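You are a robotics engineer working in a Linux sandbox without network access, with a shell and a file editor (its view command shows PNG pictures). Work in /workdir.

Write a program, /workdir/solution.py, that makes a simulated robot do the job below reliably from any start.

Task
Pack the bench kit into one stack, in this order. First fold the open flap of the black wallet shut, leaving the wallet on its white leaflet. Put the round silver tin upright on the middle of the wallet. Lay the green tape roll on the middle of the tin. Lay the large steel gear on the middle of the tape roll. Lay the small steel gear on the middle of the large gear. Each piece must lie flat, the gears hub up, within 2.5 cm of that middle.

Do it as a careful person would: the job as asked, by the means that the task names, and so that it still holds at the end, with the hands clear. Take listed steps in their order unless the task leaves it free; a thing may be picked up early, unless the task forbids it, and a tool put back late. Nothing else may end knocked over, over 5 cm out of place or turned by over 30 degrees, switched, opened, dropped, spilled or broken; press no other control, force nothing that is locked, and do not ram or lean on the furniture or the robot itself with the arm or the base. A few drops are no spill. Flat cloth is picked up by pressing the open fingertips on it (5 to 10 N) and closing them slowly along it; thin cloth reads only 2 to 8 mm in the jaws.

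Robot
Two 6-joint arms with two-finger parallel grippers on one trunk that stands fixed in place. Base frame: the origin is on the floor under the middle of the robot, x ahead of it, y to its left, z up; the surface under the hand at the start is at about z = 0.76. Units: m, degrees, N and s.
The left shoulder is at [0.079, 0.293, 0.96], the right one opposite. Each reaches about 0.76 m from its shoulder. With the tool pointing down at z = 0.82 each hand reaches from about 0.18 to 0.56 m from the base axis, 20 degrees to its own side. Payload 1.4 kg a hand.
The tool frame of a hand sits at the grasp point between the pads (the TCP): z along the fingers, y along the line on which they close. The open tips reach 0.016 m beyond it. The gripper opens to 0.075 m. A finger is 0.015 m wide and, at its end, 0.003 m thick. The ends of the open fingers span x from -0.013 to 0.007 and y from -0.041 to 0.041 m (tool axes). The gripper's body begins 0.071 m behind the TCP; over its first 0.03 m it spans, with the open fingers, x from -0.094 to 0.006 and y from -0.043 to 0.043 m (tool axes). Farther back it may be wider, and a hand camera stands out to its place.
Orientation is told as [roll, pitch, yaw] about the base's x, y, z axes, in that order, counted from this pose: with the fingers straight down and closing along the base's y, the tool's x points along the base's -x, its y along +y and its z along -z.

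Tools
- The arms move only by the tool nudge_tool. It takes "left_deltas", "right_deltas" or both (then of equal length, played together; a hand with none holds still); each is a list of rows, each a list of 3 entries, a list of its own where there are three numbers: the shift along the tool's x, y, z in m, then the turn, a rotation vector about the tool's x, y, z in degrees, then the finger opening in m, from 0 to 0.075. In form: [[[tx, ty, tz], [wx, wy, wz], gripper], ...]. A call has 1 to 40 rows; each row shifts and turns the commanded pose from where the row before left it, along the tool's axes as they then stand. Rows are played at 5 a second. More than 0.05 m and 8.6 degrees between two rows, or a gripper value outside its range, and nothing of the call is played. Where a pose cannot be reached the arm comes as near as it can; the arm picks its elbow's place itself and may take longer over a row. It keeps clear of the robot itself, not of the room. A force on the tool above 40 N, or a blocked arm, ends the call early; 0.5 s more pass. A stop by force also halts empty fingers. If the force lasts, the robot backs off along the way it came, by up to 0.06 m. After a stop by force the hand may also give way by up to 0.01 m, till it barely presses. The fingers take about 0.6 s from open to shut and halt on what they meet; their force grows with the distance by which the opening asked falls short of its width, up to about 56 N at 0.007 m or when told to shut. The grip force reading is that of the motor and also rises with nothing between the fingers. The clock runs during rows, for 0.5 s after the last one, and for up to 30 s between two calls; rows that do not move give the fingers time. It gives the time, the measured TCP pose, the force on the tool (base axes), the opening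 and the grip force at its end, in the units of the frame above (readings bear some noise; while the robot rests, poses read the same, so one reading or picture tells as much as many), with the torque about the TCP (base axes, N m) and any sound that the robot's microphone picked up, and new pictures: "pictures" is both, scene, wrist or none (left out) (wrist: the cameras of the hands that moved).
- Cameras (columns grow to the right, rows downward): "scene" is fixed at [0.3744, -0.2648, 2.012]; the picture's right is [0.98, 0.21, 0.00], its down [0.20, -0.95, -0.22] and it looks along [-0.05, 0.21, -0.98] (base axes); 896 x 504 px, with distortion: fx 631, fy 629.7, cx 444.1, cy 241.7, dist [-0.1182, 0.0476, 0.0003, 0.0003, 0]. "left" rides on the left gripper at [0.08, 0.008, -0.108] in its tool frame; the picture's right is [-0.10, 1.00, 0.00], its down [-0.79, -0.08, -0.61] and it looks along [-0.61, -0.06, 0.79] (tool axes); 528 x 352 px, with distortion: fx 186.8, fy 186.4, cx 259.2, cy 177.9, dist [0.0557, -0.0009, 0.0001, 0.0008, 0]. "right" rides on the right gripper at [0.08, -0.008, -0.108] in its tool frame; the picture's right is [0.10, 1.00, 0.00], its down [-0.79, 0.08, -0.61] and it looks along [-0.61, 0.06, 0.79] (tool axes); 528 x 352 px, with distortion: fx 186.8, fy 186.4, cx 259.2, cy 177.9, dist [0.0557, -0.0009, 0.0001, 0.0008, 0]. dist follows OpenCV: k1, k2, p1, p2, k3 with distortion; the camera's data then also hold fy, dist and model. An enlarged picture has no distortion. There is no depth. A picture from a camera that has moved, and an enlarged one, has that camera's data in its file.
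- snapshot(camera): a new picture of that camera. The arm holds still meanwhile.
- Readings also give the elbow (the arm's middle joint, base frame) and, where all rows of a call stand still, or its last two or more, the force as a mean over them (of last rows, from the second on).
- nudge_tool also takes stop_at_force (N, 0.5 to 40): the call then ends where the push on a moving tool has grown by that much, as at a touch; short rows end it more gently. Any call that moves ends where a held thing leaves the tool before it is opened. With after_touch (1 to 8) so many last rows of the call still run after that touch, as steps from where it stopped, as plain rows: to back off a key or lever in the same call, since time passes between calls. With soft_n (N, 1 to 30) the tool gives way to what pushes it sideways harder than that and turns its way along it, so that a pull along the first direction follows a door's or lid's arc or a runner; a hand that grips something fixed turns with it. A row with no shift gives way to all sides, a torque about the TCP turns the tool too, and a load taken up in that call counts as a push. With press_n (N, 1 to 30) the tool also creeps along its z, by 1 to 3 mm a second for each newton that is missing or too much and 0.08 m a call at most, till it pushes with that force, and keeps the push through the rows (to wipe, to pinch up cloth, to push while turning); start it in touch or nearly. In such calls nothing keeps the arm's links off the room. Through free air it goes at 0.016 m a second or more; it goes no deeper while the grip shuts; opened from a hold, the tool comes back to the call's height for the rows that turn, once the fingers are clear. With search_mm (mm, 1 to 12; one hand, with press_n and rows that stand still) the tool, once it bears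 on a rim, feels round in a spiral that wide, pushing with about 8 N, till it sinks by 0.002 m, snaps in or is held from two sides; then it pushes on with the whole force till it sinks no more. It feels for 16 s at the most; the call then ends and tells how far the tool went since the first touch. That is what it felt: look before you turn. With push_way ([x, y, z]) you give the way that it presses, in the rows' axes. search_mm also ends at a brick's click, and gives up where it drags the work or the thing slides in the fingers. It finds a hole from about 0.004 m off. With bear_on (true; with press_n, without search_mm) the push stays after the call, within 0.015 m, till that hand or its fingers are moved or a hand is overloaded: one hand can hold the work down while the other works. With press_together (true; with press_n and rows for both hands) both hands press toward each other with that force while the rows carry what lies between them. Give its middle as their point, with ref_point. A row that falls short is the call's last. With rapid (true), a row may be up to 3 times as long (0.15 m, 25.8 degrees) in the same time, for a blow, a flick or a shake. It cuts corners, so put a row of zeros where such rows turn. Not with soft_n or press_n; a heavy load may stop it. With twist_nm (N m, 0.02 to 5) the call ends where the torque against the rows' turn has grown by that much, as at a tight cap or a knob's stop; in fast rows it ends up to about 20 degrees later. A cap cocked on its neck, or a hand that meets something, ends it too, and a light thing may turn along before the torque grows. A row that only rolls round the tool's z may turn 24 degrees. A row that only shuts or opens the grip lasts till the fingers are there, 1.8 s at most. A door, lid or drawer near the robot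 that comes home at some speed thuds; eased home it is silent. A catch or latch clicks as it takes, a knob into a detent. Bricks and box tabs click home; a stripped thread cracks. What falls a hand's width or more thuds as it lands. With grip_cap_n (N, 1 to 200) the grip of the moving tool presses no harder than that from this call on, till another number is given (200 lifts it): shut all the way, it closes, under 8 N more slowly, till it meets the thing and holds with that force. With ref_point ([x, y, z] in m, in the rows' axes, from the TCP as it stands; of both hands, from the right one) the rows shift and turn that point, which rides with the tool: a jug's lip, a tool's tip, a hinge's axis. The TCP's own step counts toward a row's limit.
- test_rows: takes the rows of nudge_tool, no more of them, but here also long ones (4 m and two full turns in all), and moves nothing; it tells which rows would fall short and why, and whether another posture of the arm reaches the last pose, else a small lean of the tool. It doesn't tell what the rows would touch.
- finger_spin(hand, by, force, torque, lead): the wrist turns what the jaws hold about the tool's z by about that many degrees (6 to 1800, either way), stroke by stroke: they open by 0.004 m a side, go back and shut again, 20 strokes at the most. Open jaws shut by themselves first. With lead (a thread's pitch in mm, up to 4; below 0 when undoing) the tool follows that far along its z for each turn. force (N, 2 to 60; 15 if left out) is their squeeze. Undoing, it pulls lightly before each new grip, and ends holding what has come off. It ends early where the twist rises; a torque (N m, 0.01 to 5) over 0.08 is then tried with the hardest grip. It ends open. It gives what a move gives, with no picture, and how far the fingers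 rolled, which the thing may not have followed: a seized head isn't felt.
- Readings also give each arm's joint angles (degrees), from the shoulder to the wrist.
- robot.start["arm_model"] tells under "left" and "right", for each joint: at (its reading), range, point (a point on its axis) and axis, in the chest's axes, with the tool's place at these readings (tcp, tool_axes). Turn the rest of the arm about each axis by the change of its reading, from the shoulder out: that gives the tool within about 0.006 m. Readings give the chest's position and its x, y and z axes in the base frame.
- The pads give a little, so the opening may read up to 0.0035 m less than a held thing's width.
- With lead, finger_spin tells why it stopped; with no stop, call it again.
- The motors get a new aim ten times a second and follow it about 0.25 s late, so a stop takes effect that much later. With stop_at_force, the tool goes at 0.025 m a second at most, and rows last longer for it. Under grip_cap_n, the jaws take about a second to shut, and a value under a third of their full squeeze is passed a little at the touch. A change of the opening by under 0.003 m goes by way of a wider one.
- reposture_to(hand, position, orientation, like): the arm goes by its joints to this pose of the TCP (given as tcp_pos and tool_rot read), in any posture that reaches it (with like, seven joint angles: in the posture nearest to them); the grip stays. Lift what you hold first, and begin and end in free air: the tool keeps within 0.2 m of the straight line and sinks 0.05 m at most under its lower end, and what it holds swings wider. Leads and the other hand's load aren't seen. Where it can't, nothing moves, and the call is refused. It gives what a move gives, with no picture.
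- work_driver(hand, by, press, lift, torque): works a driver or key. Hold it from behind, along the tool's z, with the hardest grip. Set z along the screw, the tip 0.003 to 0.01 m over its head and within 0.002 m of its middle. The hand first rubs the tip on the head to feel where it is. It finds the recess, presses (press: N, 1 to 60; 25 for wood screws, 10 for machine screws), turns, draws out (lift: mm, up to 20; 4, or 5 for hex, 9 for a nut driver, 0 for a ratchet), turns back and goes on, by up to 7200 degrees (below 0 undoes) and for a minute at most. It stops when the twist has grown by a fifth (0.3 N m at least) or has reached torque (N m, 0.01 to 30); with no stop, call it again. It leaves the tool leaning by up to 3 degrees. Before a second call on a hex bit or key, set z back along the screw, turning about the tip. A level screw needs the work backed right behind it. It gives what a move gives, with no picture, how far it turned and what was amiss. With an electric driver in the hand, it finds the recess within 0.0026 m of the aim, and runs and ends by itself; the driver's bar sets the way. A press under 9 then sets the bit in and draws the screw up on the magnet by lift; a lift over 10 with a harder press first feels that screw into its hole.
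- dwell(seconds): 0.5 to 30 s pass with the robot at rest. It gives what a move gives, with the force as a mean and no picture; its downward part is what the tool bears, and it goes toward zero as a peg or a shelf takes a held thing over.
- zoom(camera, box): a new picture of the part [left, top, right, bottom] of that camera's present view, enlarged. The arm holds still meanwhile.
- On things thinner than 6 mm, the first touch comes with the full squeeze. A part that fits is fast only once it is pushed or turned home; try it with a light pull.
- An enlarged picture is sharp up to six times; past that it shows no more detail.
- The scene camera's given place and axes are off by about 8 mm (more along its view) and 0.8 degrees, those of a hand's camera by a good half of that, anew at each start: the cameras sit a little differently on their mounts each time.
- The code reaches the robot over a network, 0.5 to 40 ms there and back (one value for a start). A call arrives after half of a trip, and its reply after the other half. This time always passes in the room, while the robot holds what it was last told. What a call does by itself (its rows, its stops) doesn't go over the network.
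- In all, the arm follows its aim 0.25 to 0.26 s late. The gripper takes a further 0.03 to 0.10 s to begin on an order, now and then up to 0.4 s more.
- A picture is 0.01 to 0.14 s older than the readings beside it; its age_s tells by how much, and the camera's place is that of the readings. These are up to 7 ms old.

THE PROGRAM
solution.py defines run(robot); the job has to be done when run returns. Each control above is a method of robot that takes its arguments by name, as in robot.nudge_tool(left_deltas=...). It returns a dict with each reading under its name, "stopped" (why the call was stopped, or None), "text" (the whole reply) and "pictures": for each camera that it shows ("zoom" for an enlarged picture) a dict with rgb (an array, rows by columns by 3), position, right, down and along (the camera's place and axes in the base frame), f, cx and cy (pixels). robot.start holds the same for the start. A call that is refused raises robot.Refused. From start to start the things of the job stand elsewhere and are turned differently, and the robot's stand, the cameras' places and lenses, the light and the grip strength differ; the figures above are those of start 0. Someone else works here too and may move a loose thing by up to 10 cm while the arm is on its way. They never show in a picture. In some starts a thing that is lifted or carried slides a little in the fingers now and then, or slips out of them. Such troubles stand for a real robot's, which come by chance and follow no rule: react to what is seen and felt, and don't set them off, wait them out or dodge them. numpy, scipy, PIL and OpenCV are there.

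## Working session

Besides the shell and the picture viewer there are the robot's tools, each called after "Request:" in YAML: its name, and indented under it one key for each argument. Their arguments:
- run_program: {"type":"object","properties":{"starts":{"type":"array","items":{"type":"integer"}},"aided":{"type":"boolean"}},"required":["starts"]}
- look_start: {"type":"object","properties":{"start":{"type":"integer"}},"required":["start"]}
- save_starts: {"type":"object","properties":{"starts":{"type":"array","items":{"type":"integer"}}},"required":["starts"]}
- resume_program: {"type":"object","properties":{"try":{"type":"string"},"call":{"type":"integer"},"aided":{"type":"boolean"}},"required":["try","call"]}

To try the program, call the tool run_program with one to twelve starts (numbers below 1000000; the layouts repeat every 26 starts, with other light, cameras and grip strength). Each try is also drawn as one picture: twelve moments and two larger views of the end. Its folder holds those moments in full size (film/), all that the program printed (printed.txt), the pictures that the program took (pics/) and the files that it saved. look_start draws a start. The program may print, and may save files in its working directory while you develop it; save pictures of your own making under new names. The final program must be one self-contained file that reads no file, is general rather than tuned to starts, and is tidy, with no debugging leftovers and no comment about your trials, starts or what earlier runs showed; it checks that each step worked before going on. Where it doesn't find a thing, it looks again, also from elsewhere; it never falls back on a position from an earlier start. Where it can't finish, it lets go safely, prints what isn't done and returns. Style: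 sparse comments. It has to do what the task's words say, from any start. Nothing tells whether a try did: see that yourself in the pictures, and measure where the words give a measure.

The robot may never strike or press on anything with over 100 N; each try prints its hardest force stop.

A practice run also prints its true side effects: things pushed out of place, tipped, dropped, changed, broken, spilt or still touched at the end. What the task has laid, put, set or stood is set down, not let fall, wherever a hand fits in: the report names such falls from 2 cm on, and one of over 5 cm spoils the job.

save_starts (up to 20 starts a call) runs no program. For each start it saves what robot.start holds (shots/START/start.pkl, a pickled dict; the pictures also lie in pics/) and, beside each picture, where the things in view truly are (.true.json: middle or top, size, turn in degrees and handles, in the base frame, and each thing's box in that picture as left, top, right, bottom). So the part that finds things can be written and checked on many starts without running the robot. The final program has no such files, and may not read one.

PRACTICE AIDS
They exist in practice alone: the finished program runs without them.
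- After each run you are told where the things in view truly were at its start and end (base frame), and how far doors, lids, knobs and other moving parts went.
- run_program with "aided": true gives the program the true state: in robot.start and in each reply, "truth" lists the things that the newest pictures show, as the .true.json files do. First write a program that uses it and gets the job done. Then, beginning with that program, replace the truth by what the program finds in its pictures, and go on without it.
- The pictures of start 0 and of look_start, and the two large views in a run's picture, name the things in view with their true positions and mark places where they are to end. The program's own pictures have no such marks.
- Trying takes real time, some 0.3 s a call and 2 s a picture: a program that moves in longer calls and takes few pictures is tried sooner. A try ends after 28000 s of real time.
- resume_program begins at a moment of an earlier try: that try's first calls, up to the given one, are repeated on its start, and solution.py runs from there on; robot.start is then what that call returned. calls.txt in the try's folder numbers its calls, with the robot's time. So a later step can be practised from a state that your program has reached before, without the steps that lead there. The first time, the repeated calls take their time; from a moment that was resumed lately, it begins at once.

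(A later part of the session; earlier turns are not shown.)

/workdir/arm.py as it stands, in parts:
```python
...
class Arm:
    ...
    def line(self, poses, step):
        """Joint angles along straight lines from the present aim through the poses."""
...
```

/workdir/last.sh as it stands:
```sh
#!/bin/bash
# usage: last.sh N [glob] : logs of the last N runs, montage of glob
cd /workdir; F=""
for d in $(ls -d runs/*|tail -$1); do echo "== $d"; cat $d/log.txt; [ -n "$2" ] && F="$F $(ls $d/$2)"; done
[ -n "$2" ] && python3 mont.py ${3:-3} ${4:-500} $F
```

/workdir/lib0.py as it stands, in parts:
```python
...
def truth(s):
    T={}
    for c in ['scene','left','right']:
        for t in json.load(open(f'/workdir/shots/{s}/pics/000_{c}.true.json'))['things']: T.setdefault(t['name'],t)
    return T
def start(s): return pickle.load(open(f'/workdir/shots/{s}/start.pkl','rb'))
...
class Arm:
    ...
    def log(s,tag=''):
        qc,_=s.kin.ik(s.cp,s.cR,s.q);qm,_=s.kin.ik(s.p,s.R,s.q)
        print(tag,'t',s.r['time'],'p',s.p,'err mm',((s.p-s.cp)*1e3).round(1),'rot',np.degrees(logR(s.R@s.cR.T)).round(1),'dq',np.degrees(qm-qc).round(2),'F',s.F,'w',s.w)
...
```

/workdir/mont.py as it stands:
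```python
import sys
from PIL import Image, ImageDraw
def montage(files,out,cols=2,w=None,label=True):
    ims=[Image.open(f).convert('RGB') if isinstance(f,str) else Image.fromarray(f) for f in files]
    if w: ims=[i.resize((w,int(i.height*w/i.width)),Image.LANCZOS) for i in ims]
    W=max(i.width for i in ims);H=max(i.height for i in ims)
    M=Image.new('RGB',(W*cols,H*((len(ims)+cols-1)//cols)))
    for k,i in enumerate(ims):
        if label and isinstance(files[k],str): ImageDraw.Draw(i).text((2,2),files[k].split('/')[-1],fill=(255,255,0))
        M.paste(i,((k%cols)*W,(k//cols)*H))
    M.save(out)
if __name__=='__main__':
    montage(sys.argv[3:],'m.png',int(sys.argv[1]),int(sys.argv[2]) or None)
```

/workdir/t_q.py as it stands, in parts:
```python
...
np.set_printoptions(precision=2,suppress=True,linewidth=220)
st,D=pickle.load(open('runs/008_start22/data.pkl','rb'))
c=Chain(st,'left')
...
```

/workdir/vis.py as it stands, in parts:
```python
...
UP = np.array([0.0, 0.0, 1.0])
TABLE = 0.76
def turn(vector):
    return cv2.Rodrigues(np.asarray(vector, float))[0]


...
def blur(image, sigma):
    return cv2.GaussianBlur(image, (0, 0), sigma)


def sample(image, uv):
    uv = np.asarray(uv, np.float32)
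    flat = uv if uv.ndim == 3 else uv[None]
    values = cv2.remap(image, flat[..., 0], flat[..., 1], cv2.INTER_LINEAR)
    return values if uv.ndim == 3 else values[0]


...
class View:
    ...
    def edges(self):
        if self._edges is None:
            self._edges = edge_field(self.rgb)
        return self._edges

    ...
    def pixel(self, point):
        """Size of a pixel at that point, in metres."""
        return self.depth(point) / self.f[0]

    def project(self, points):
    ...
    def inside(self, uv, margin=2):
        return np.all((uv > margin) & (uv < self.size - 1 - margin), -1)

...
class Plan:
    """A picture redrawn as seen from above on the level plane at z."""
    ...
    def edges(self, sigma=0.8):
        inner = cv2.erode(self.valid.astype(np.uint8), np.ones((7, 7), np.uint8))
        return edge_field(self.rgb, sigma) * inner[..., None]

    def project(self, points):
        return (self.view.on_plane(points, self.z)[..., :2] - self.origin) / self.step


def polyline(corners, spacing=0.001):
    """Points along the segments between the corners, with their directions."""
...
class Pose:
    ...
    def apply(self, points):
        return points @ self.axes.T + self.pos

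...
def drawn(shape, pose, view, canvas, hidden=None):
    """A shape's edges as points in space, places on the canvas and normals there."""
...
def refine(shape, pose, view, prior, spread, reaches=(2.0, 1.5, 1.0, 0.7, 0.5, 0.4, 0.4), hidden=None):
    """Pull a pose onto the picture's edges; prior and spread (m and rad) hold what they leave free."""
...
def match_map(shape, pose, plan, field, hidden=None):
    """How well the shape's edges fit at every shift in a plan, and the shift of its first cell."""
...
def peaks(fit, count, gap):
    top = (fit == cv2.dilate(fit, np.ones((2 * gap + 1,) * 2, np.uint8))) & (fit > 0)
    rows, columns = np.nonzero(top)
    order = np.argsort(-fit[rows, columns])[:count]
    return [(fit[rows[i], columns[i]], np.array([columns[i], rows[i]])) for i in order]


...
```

```bash
cd /workdir && ./last.sh 1 && cat > t_hand.py <<'E'
import pickle,glob
from vis import *
from mont import montage
D=pickle.load(open(sorted(glob.glob('runs/*'))[-1]+'/data.pkl','rb'));ims=[]
for i,(p,R,pic) in enumerate(D):
    v=View(pic);k=1 if i%2==0 else 0
    zz,ss=np.meshgrid(np.arange(-.26,.04,.0004),np.arange(-.12,.12,.0004))
    P=p+zz[...,None]*R[:,2]+ss[...,None]*R[:,k]
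    im=(255*(sample(v.rgb,v.project(P))/255.)**.6).astype(np.uint8)
    for t in range(-260,41,20):
        x=int((t+260)/.4);cv2.line(im,(x,0),(x,600),(0,160,255) if t else (255,0,0),1);cv2.putText(im,str(t),(x+1,10),0,.35,(255,0,0))
    for t in range(-120,121,20):
        y=int((t+120)/.4);cv2.line(im,(0,y),(750,y),(0,160,255) if t else (255,0,0),1);cv2.putText(im,'xy'[k]+str(t),(0,y-2),0,.35,(255,0,0))
    ims.append(im)
montage(ims,'m.png',2,750)
E
python3 t_hand.py
```

```text
== runs/015_start6
0.004977715159612021 [ 32.161  39.619 118.904 -88.     93.642   4.916]
0.0325875873190889 [ 26.683  49.97  113.676 -88.     88.506  96.821]
0.004977715159612021 [ 32.161  39.619 118.904 -88.     93.642   4.916]
0.0325875873190889 [ 26.683  49.97  113.676 -88.     88.506  96.821]
python3.13: can't open file '/workdir/t_hand.py': [Errno 2] No such file or directory
```

View /workdir/m.png

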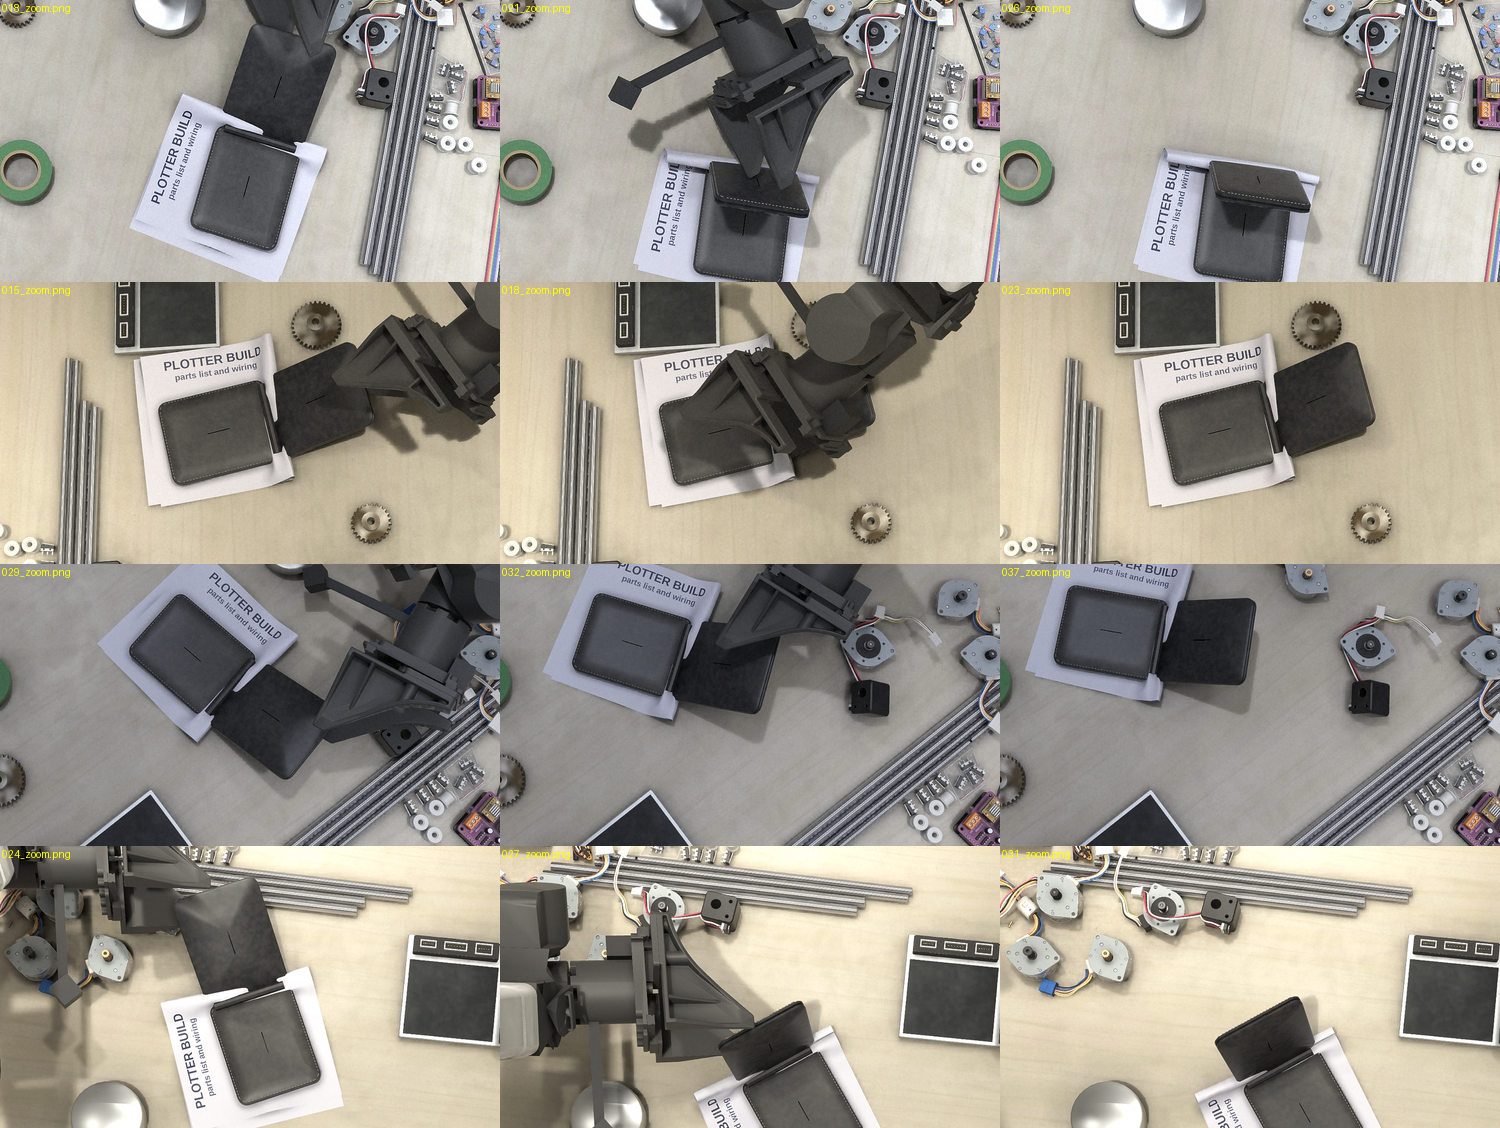

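```bash
cd /workdir && echo "true" >> last.sh; cat > t_hand.py <<'E'
import pickle,glob
from vis import *
from mont import montage
D=pickle.load(open(sorted(glob.glob('runs/*'))[-1]+'/data.pkl','rb'));ims=[]
for i,(p,R,pic) in enumerate(D):
    v=View(pic);k=1 if i%2==0 else 0
    zz,ss=np.meshgrid(np.arange(-.26,.04,.0004),np.arange(-.12,.12,.0004))
    P=p+zz[...,None]*R[:,2]+ss[...,None]*R[:,k]
    im=(255*(sample(v.rgb,v.project(P))/255.)**.6).astype(np.uint8)
    for t in range(-260,41,20):
        x=int((t+260)/.4);cv2.line(im,(x,0),(x,600),(0,160,255) if t else (255,0,0),1);cv2.putText(im,str(t),(x+1,10),0,.35,(255,0,0))
    for t in range(-120,121,20):
        y=int((t+120)/.4);cv2.line(im,(0,y),(750,y),(0,160,255) if t else (255,0,0),1);cv2.putText(im,'xy'[k]+str(t),(0,y-2),0,.35,(255,0,0))
    ims.append(im)
montage(ims,'m.png',2,750)
E
python3 t_hand.py
```

```text
(no output)
```

View /workdir/m.png

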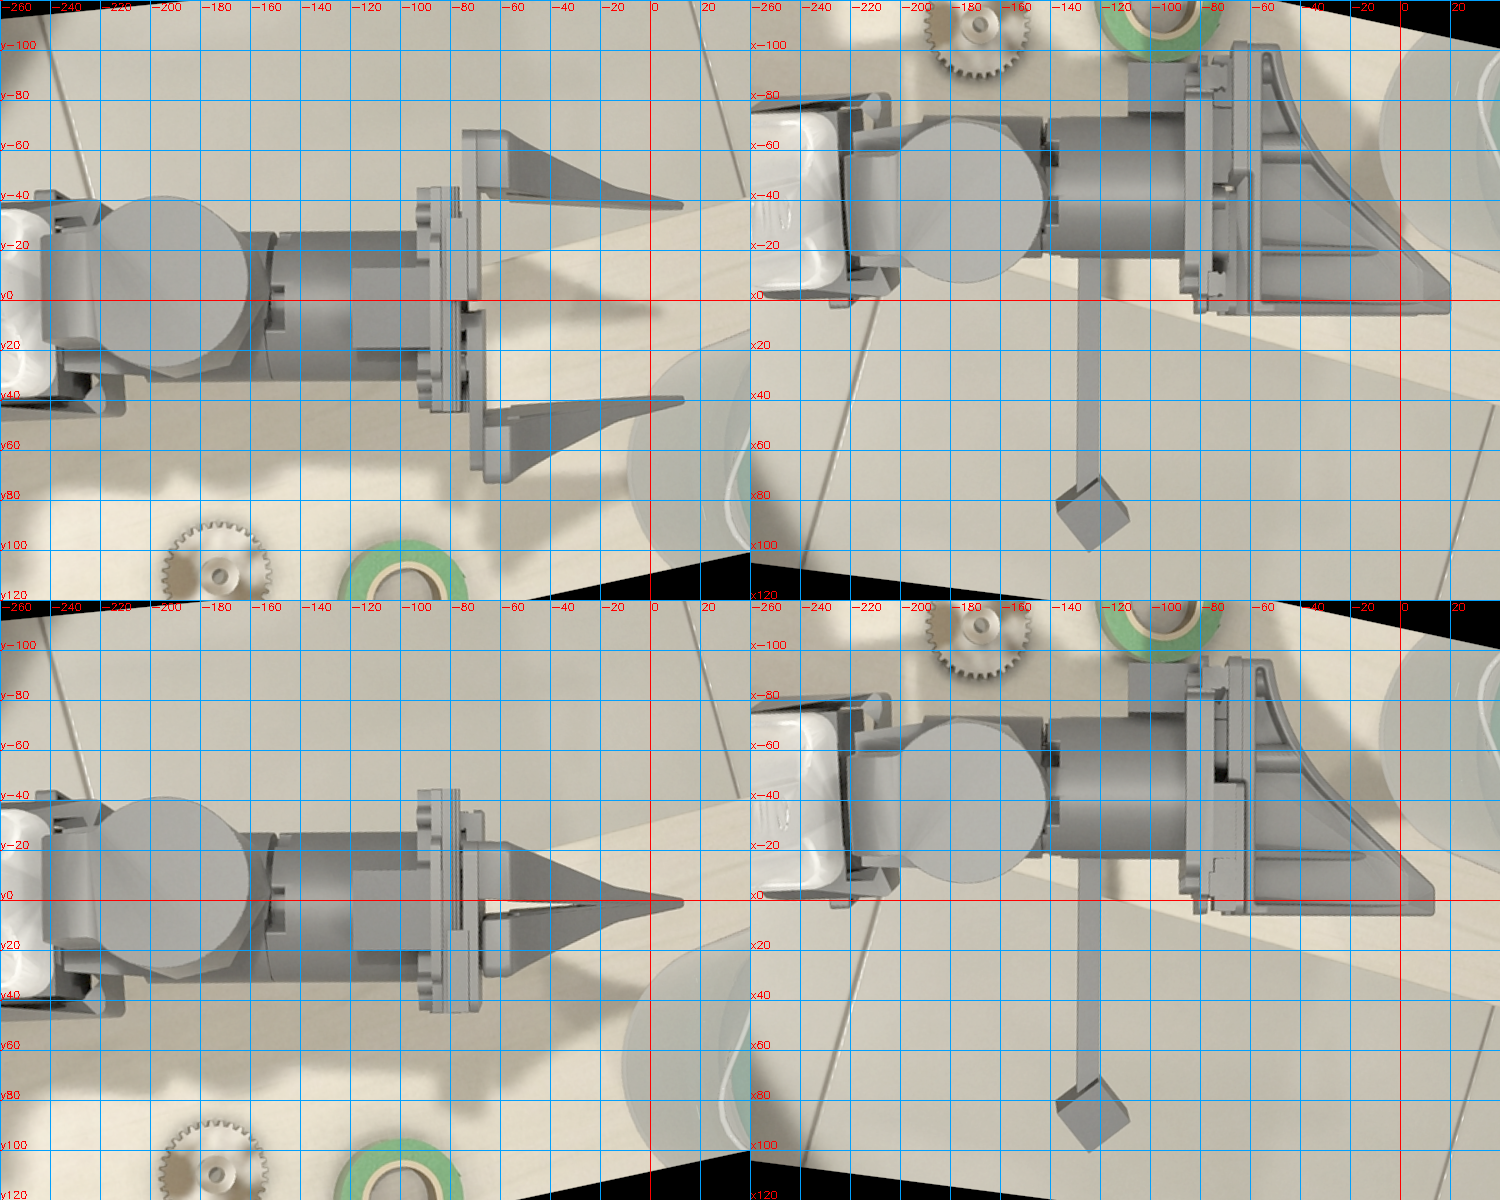

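```bash
cd /workdir
python3 - <<'E'
import cv2
from mont import montage
import numpy as np
from PIL import Image
fs=['runs/010_start0/pics/005_zoom.png','runs/010_start0/pics/008_zoom.png','runs/013_start0/pics/041_zoom.png','runs/012_start0/pics/076_zoom.png']
ims=[(255*(np.array(Image.open(f).convert('RGB'))/255.)**.5).astype(np.uint8) for f in fs]
ims=[cv2.resize(i,None,fx=1.7,fy=1.7,interpolation=cv2.INTER_CUBIC) for i in ims]
montage(ims,'m.png',2,900)
E
```

```text
(no output)
```

View /workdir/m.png

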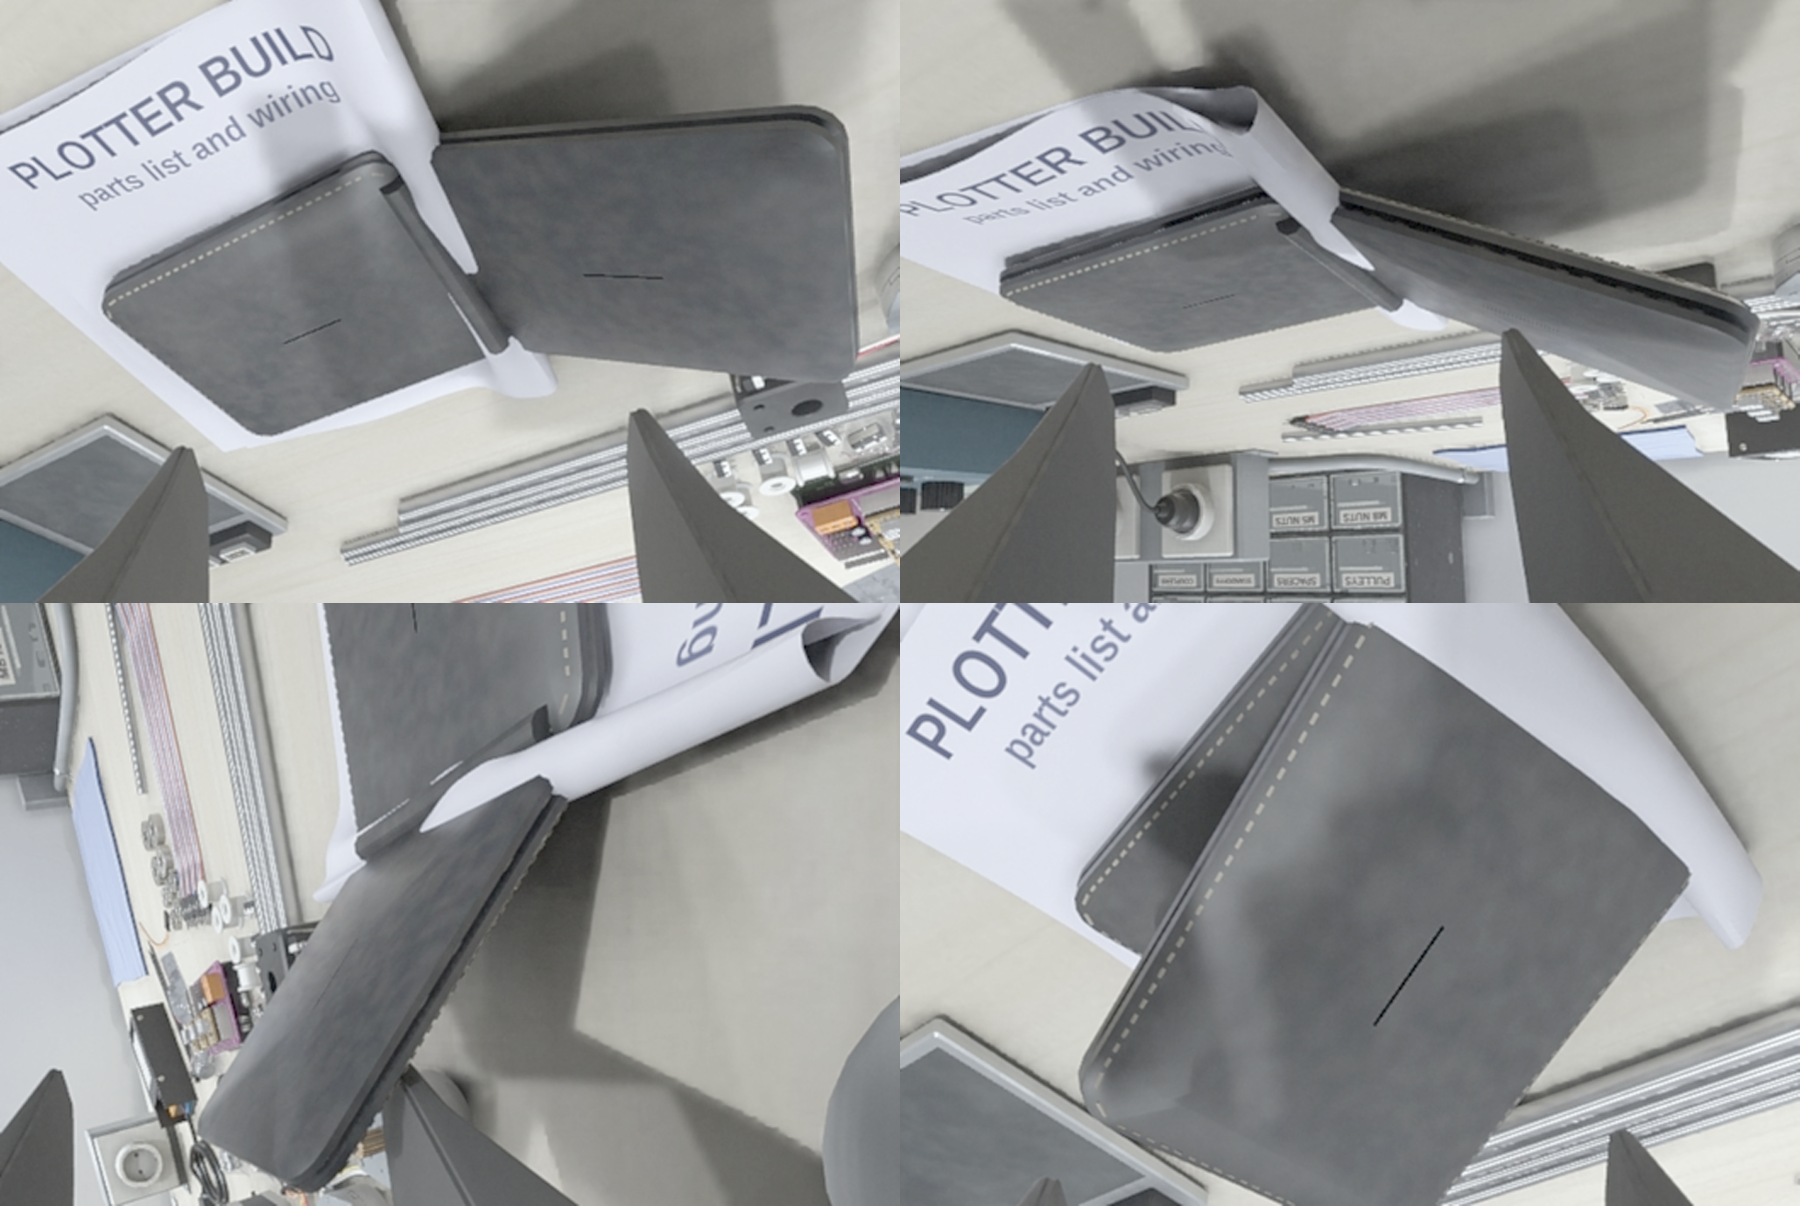

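```bash
cd /workdir && cat > wal.py <<'E'
from vis import *

LENGTH, HALF_WIDTH, THICK = 0.108, 0.044, 0.0095
PIVOT = 0.011


def flap_frame(angle):
    """The flap's frame in the hinge's: x from the hinge to the free edge, z out of the outer face."""
    return Pose([0, 0, 0], turn([0, np.radians(angle), 0]) @ np.diag([-1, -1, 1]))


def slab_rim(corner=0.01):
    a = np.linspace(0, np.pi / 2, 5)
    arc = np.c_[LENGTH - corner + corner * np.sin(a), HALF_WIDTH - corner + corner * np.cos(a), 0 * a]
    half = np.vstack([[0.014, HALF_WIDTH, 0], arc])
    return polyline(np.vstack([half, half[::-1] * [1, -1, 1]]), 0.0015)


def through_slab(points, eye):
    ray = np.where(np.abs(eye - points) < 1e-9, 1e-9, eye - points)
    low, high = np.array([0, -HALF_WIDTH, 0]), np.array([LENGTH, HALF_WIDTH, THICK])
    t0, t1 = (low - 0.0005 - points) / ray, (high + 0.0005 - points) / ray
    return np.minimum(np.maximum(t0, t1).min(1), 1) > np.maximum(np.minimum(t0, t1).max(1), 0)


class Wallet:
    """The wallet's silhouette in the frame of its hinge, where x points away from the base."""
    rim = slab_rim()

    def __init__(self, angle):
        self.angle = angle
        self.slabs = [Pose([0, 0, -THICK], flap_frame(0).axes), flap_frame(angle)]

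    def outline(self, eye):
        parts = []
        for slab, other in (self.slabs, self.slabs[::-1]):
            local = slab.local(eye)
            facing = (np.cross(UP, self.rim[:, 3:]) * (local - self.rim[:, :3])).sum(1) > 0
            upper = facing != (local[2] > THICK / 2)
            points = slab.apply(self.rim[:, :3] + np.where(upper, THICK - 0.001, 0.001)[:, None] * UP)
            ways = self.rim[:, 3:] @ slab.axes.T * np.sign(local[2] - THICK / 2)
            apart = ~through_slab(other.local(points + 10 * (points - eye)), other.local(eye))
            parts.append(np.hstack([points, ways])[apart])
        return np.vstack(parts)

    def middle(self):
        return np.array([0.002 - (LENGTH + 0.002) / 2, 0, THICK])


def darkness(shape, pose, view, hidden=None):
    """The share of a silhouette that is darker inside than out."""
    _, uv, normal = drawn(shape, pose, view, view, hidden)
    keep = view.inside(uv, 6)
    if keep.sum() < 30:
        return 0.0
    step = normal[keep] * max(2.0, 0.002 / view.pixel(pose.pos))
    inner, outer = (np.log(sample(view.rgb, uv[keep] + k * step).mean(1) + 8) for k in (1, -1))
    return float(np.clip((outer - inner) / 0.4, -1, 1).mean())


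def fit_wallet(view, guess, angles, within, spread, hidden=None, keep=4):
    """Best hinge pose and flap angle near a guess; the angle is left on the pose."""
    plan = Plan(view, guess.pos, within + 0.14, 0.0015)
    field = blur(plan.edges(), 1.0)
    found = []
    for angle in angles:
        for yaw in np.radians([0, -5, 5]) if spread[5] > 0.05 else (0,):
            pose = Pose(guess.pos, turn(yaw * UP) @ guess.axes)
            fit, first = match_map(Wallet(angle), pose, plan, field, hidden)
            shifts = first + np.dstack(np.meshgrid(*map(np.arange, fit.shape[::-1]))) * plan.step
            fit = np.where(np.linalg.norm(shifts, axis=2) < within, fit, -1)
            cell = np.unravel_index(fit.argmax(), fit.shape)
            found.append((fit[cell], angle, Pose(pose.pos + [*shifts[cell], 0], pose.axes)))
    found.sort(key=lambda item: -item[0])

    def polish(angle, pose, reaches):
        shape = Wallet(float(np.clip(angle, 0, 175)))
        pose = refine(shape, pose, view, guess, spread, reaches, hidden)
        pose.angle, pose.score = shape.angle, (pose.score + darkness(shape, pose, view, hidden)) / 2
        return pose

    best = max((polish(a, pose, (4, 3, 2, 1.5, 1)) for _, a, pose in found[:keep]), key=lambda pose: pose.score)
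    for step in (4, 2, 1):
        tried = [best] + [polish(best.angle + k * step, best, (2, 1.2, 0.8)) for k in (-1, 1)]
        best = max(tried, key=lambda pose: pose.score)
    return best


def wallet_guesses(view, centre, half, count=6):
    """Hinge poses of the wallet-sized dark patches with a light surround, both ways round."""
    plan = Plan(view, centre, half, 0.003)
    light = np.log(plan.rgb.mean(2, dtype=np.float32) + 8)
    light[~plan.valid] = np.median(light[plan.valid])
    x, y = np.meshgrid(*[np.arange(-28, 29) * plan.step] * 2)
    fits, yaws = [], np.radians(np.arange(0, 180, 7.5))
    for yaw in yaws:
        along, across = x * np.cos(yaw) + y * np.sin(yaw), y * np.cos(yaw) - x * np.sin(yaw)
        inner = (np.abs(along) < 0.051) & (np.abs(across) < 0.04)
        strips = [(np.abs(along) < 0.04) & (np.abs(across - k * 0.052) < 0.005) for k in (-1, 1)]
        strips += [(np.abs(across) < 0.035) & (np.abs(along - k * 0.062) < 0.005) for k in (-1, 1)]
        means = [cv2.filter2D(light, -1, mask / np.float32(mask.sum())) for mask in [inner] + strips]
        ends = np.maximum(means[3], means[4])
        fits.append((np.minimum(means[1], means[2]) + means[1] + means[2] + ends) / 4 - means[0])
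    best, guesses = np.argmax(fits, 0), []
    for _, cell in peaks(np.max(fits, 0), count, 8):
        for yaw in yaws[best[cell[1], cell[0]]] + np.array([0, np.pi]):
            axes = turn(yaw * UP)
            guesses.append(Pose(np.r_[plan.origin + cell * plan.step, TABLE + PIVOT] + 0.053 * axes[:, 0], axes))
    return guesses
E
cat > t_wal.py <<'E'
from wal import *
from lib0 import start,truth
from t_fit import draw
from mont import montage
import time,sys
np.set_printoptions(precision=1,suppress=True,linewidth=200)
for n in range(int(sys.argv[1]),int(sys.argv[2])):
    v=View(start(n)['pictures']['scene']);T=truth(n);t=time.time()
    G=wallet_guesses(v,np.array([.45,.05,.77]),.6,4)
    F=[fit_wallet(v,g,range(110,176,10),.012,[.02,.02,.001,.01,.01,.2],keep=2) for g in G]
    i=int(np.argmax([f.score for f in F]));f=F[i]
    yaw=np.degrees(np.arctan2(f.axes[1,0],f.axes[0,0]))
    print(n,i,'%.2f 2nd %.2f'%(f.score,sorted(f.score for f in F)[-2]),'err',(f.pos-T['wallet flap']['pivot'])*1e3,'yaw %.0f'%((yaw-T['wallet']['yaw']+180)%360-180),'ang',f.angle,T['wallet flap']['now'],'%.1fs'%(time.time()-t))
E
python3 t_wal.py 0 26
```

```text
0 4 0.59 2nd 0.50 err [-335.8  -53.5    1.1] yaw 3 ang 167.0 149.8 2.3s
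1 7 0.92 2nd 0.63 err [-10.4 -23.3   0.9] yaw 0 ang 153.0 150.3 2.3s
2 3 0.80 2nd 0.63 err [-8.1 -6.8  1.1] yaw -1 ang 147.0 149.2 2.4s
3 4 0.79 2nd 0.63 err [1.7 5.8 0.7] yaw -179 ang 136.0 149.6 2.3s
4 4 0.71 2nd 0.62 err [ 315.9 -174.3    1.1] yaw -144 ang 174.0 149.6 2.4s
5 1 0.97 2nd 0.85 err [5.1 6.6 1.2] yaw -0 ang 151.0 149.8 2.3s
6 4 0.86 2nd 0.76 err [-7.1  0.3  0.9] yaw -0 ang 134.0 150.0 2.3s
7 6 0.89 2nd 0.54 err [ 7.7 -9.4  1. ] yaw -1 ang 132.0 150.5 2.3s
8 1 0.94 2nd 0.61 err [-23.2  -7.5   1. ] yaw -1 ang 154.0 148.6 2.5s
9 3 0.56 2nd 0.56 err [-663.6 -215.1   -1. ] yaw -103 ang 170.0 125.6 2.4s
10 5 0.89 2nd 0.69 err [-20.8  -4.8   1. ] yaw -0 ang 152.0 150.0 2.3s
11 2 0.92 2nd 0.90 err [16.3 15.7  1.2] yaw -3 ang 174.0 149.2 2.2s
12 0 0.75 2nd 0.63 err [-422.2 -280.3    1. ] yaw 139 ang 103.0 149.2 2.1s
13 5 0.91 2nd 0.91 err [  7.8 -16.9   1. ] yaw -176 ang 140.0 150.2 2.2s
14 2 0.83 2nd 0.77 err [-471.1 -323.3    1. ] yaw 45 ang 121.0 149.7 2.0s
15 4 1.00 2nd 0.82 err [5.  2.4 1. ] yaw -0 ang 151.0 150.6 2.0s
16 1 0.84 2nd 0.54 err [1.8 8.5 1. ] yaw -2 ang 149.0 149.8 2.1s
17 2 0.91 2nd 0.37 err [ 21.7 -11.9   1.3] yaw 0 ang 155.0 149.2 2.2s
18 5 1.00 2nd 0.98 err [2.9 8.5 1.1] yaw -1 ang 149.0 150.9 2.2s
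19 6 0.87 2nd 0.66 err [3.6 4.2 0.8] yaw 0 ang 154.0 150.4 2.1s
20 4 0.65 2nd 0.48 err [  35.3 -149.2    1.1] yaw 24 ang 174.0 149.7 2.3s
21 2 0.92 2nd 0.84 err [-13.7 -12.    1.2] yaw -0 ang 158.0 149.2 2.7s
22 1 0.89 2nd 0.48 err [-2.3  1.7  1.3] yaw -1 ang 154.0 149.2 2.6s
23 3 0.91 2nd 0.72 err [-27.   -3.3   0.9] yaw -175 ang 150.0 149.7 2.6s
24 4 0.92 2nd 0.91 err [  3.8 -17.2   1. ] yaw -0 ang 160.0 149.2 2.7s
25 2 0.99 2nd 0.47 err [0.3 5.5 0.8] yaw -177 ang 148.0 150.5 2.5s
```

```bash
cd /workdir && ls -la
```

```text
total 45156
drwxr-xr-x  7 agent agent     4096 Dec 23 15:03 .
drwxr-xr-x 22 root  root      4096 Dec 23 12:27 ..
drwxr-xr-x  2 agent agent     4096 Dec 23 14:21 __pycache__
-rw-r--r--  1 agent agent     6770 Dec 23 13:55 arm.py
-rw-r--r--  1 agent agent      592 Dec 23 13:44 dev.py
-rw-r--r--  1 agent agent 40586597 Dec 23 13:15 fits.pkl
-rw-r--r--  1 agent agent     2408 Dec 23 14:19 fold.py
-rwxr-xr-x  1 agent agent      264 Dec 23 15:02 last.sh
-rw-r--r--  1 agent agent     5822 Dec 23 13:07 lib0.py
-rw-r--r--  1 agent agent  2130588 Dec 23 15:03 m.png
-rw-r--r--  1 agent agent  1683819 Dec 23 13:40 m1.png
-rw-r--r--  1 agent agent  1692936 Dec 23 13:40 m2.png
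-rw-r--r--  1 agent agent      704 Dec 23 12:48 mont.py
drwxr-xr-x  2 agent agent     4096 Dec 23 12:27 pics
-rw-r--r--  1 agent agent      713 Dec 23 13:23 plot.py
drwxr-xr-x 22 agent agent     4096 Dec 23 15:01 runs
drwxr-xr-x 42 agent agent     4096 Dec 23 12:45 shots
-rw-r--r--  1 agent agent      782 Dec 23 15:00 solution.py
drwxr-xr-x  3 agent agent     4096 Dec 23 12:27 start0
-rw-r--r--  1 agent agent      633 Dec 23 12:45 summ.py
-rw-r--r--  1 agent agent     1146 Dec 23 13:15 t_dim.py
-rw-r--r--  1 agent agent      943 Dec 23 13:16 t_fing.py
-rw-r--r--  1 agent agent     1431 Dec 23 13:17 t_fing2.py
-rw-r--r--  1 agent agent     1262 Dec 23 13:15 t_fit.py
-rw-r--r--  1 agent agent      788 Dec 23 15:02 t_hand.py
-rw-r--r--  1 agent agent     1726 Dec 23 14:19 t_plan.py
-rw-r--r--  1 agent agent      464 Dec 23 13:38 t_q.py
-rw-r--r--  1 agent agent      768 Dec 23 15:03 t_wal.py
-rw-r--r--  1 agent agent    15959 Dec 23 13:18 vis.py
-rw-r--r--  1 agent agent     5288 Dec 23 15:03 wal.py
```

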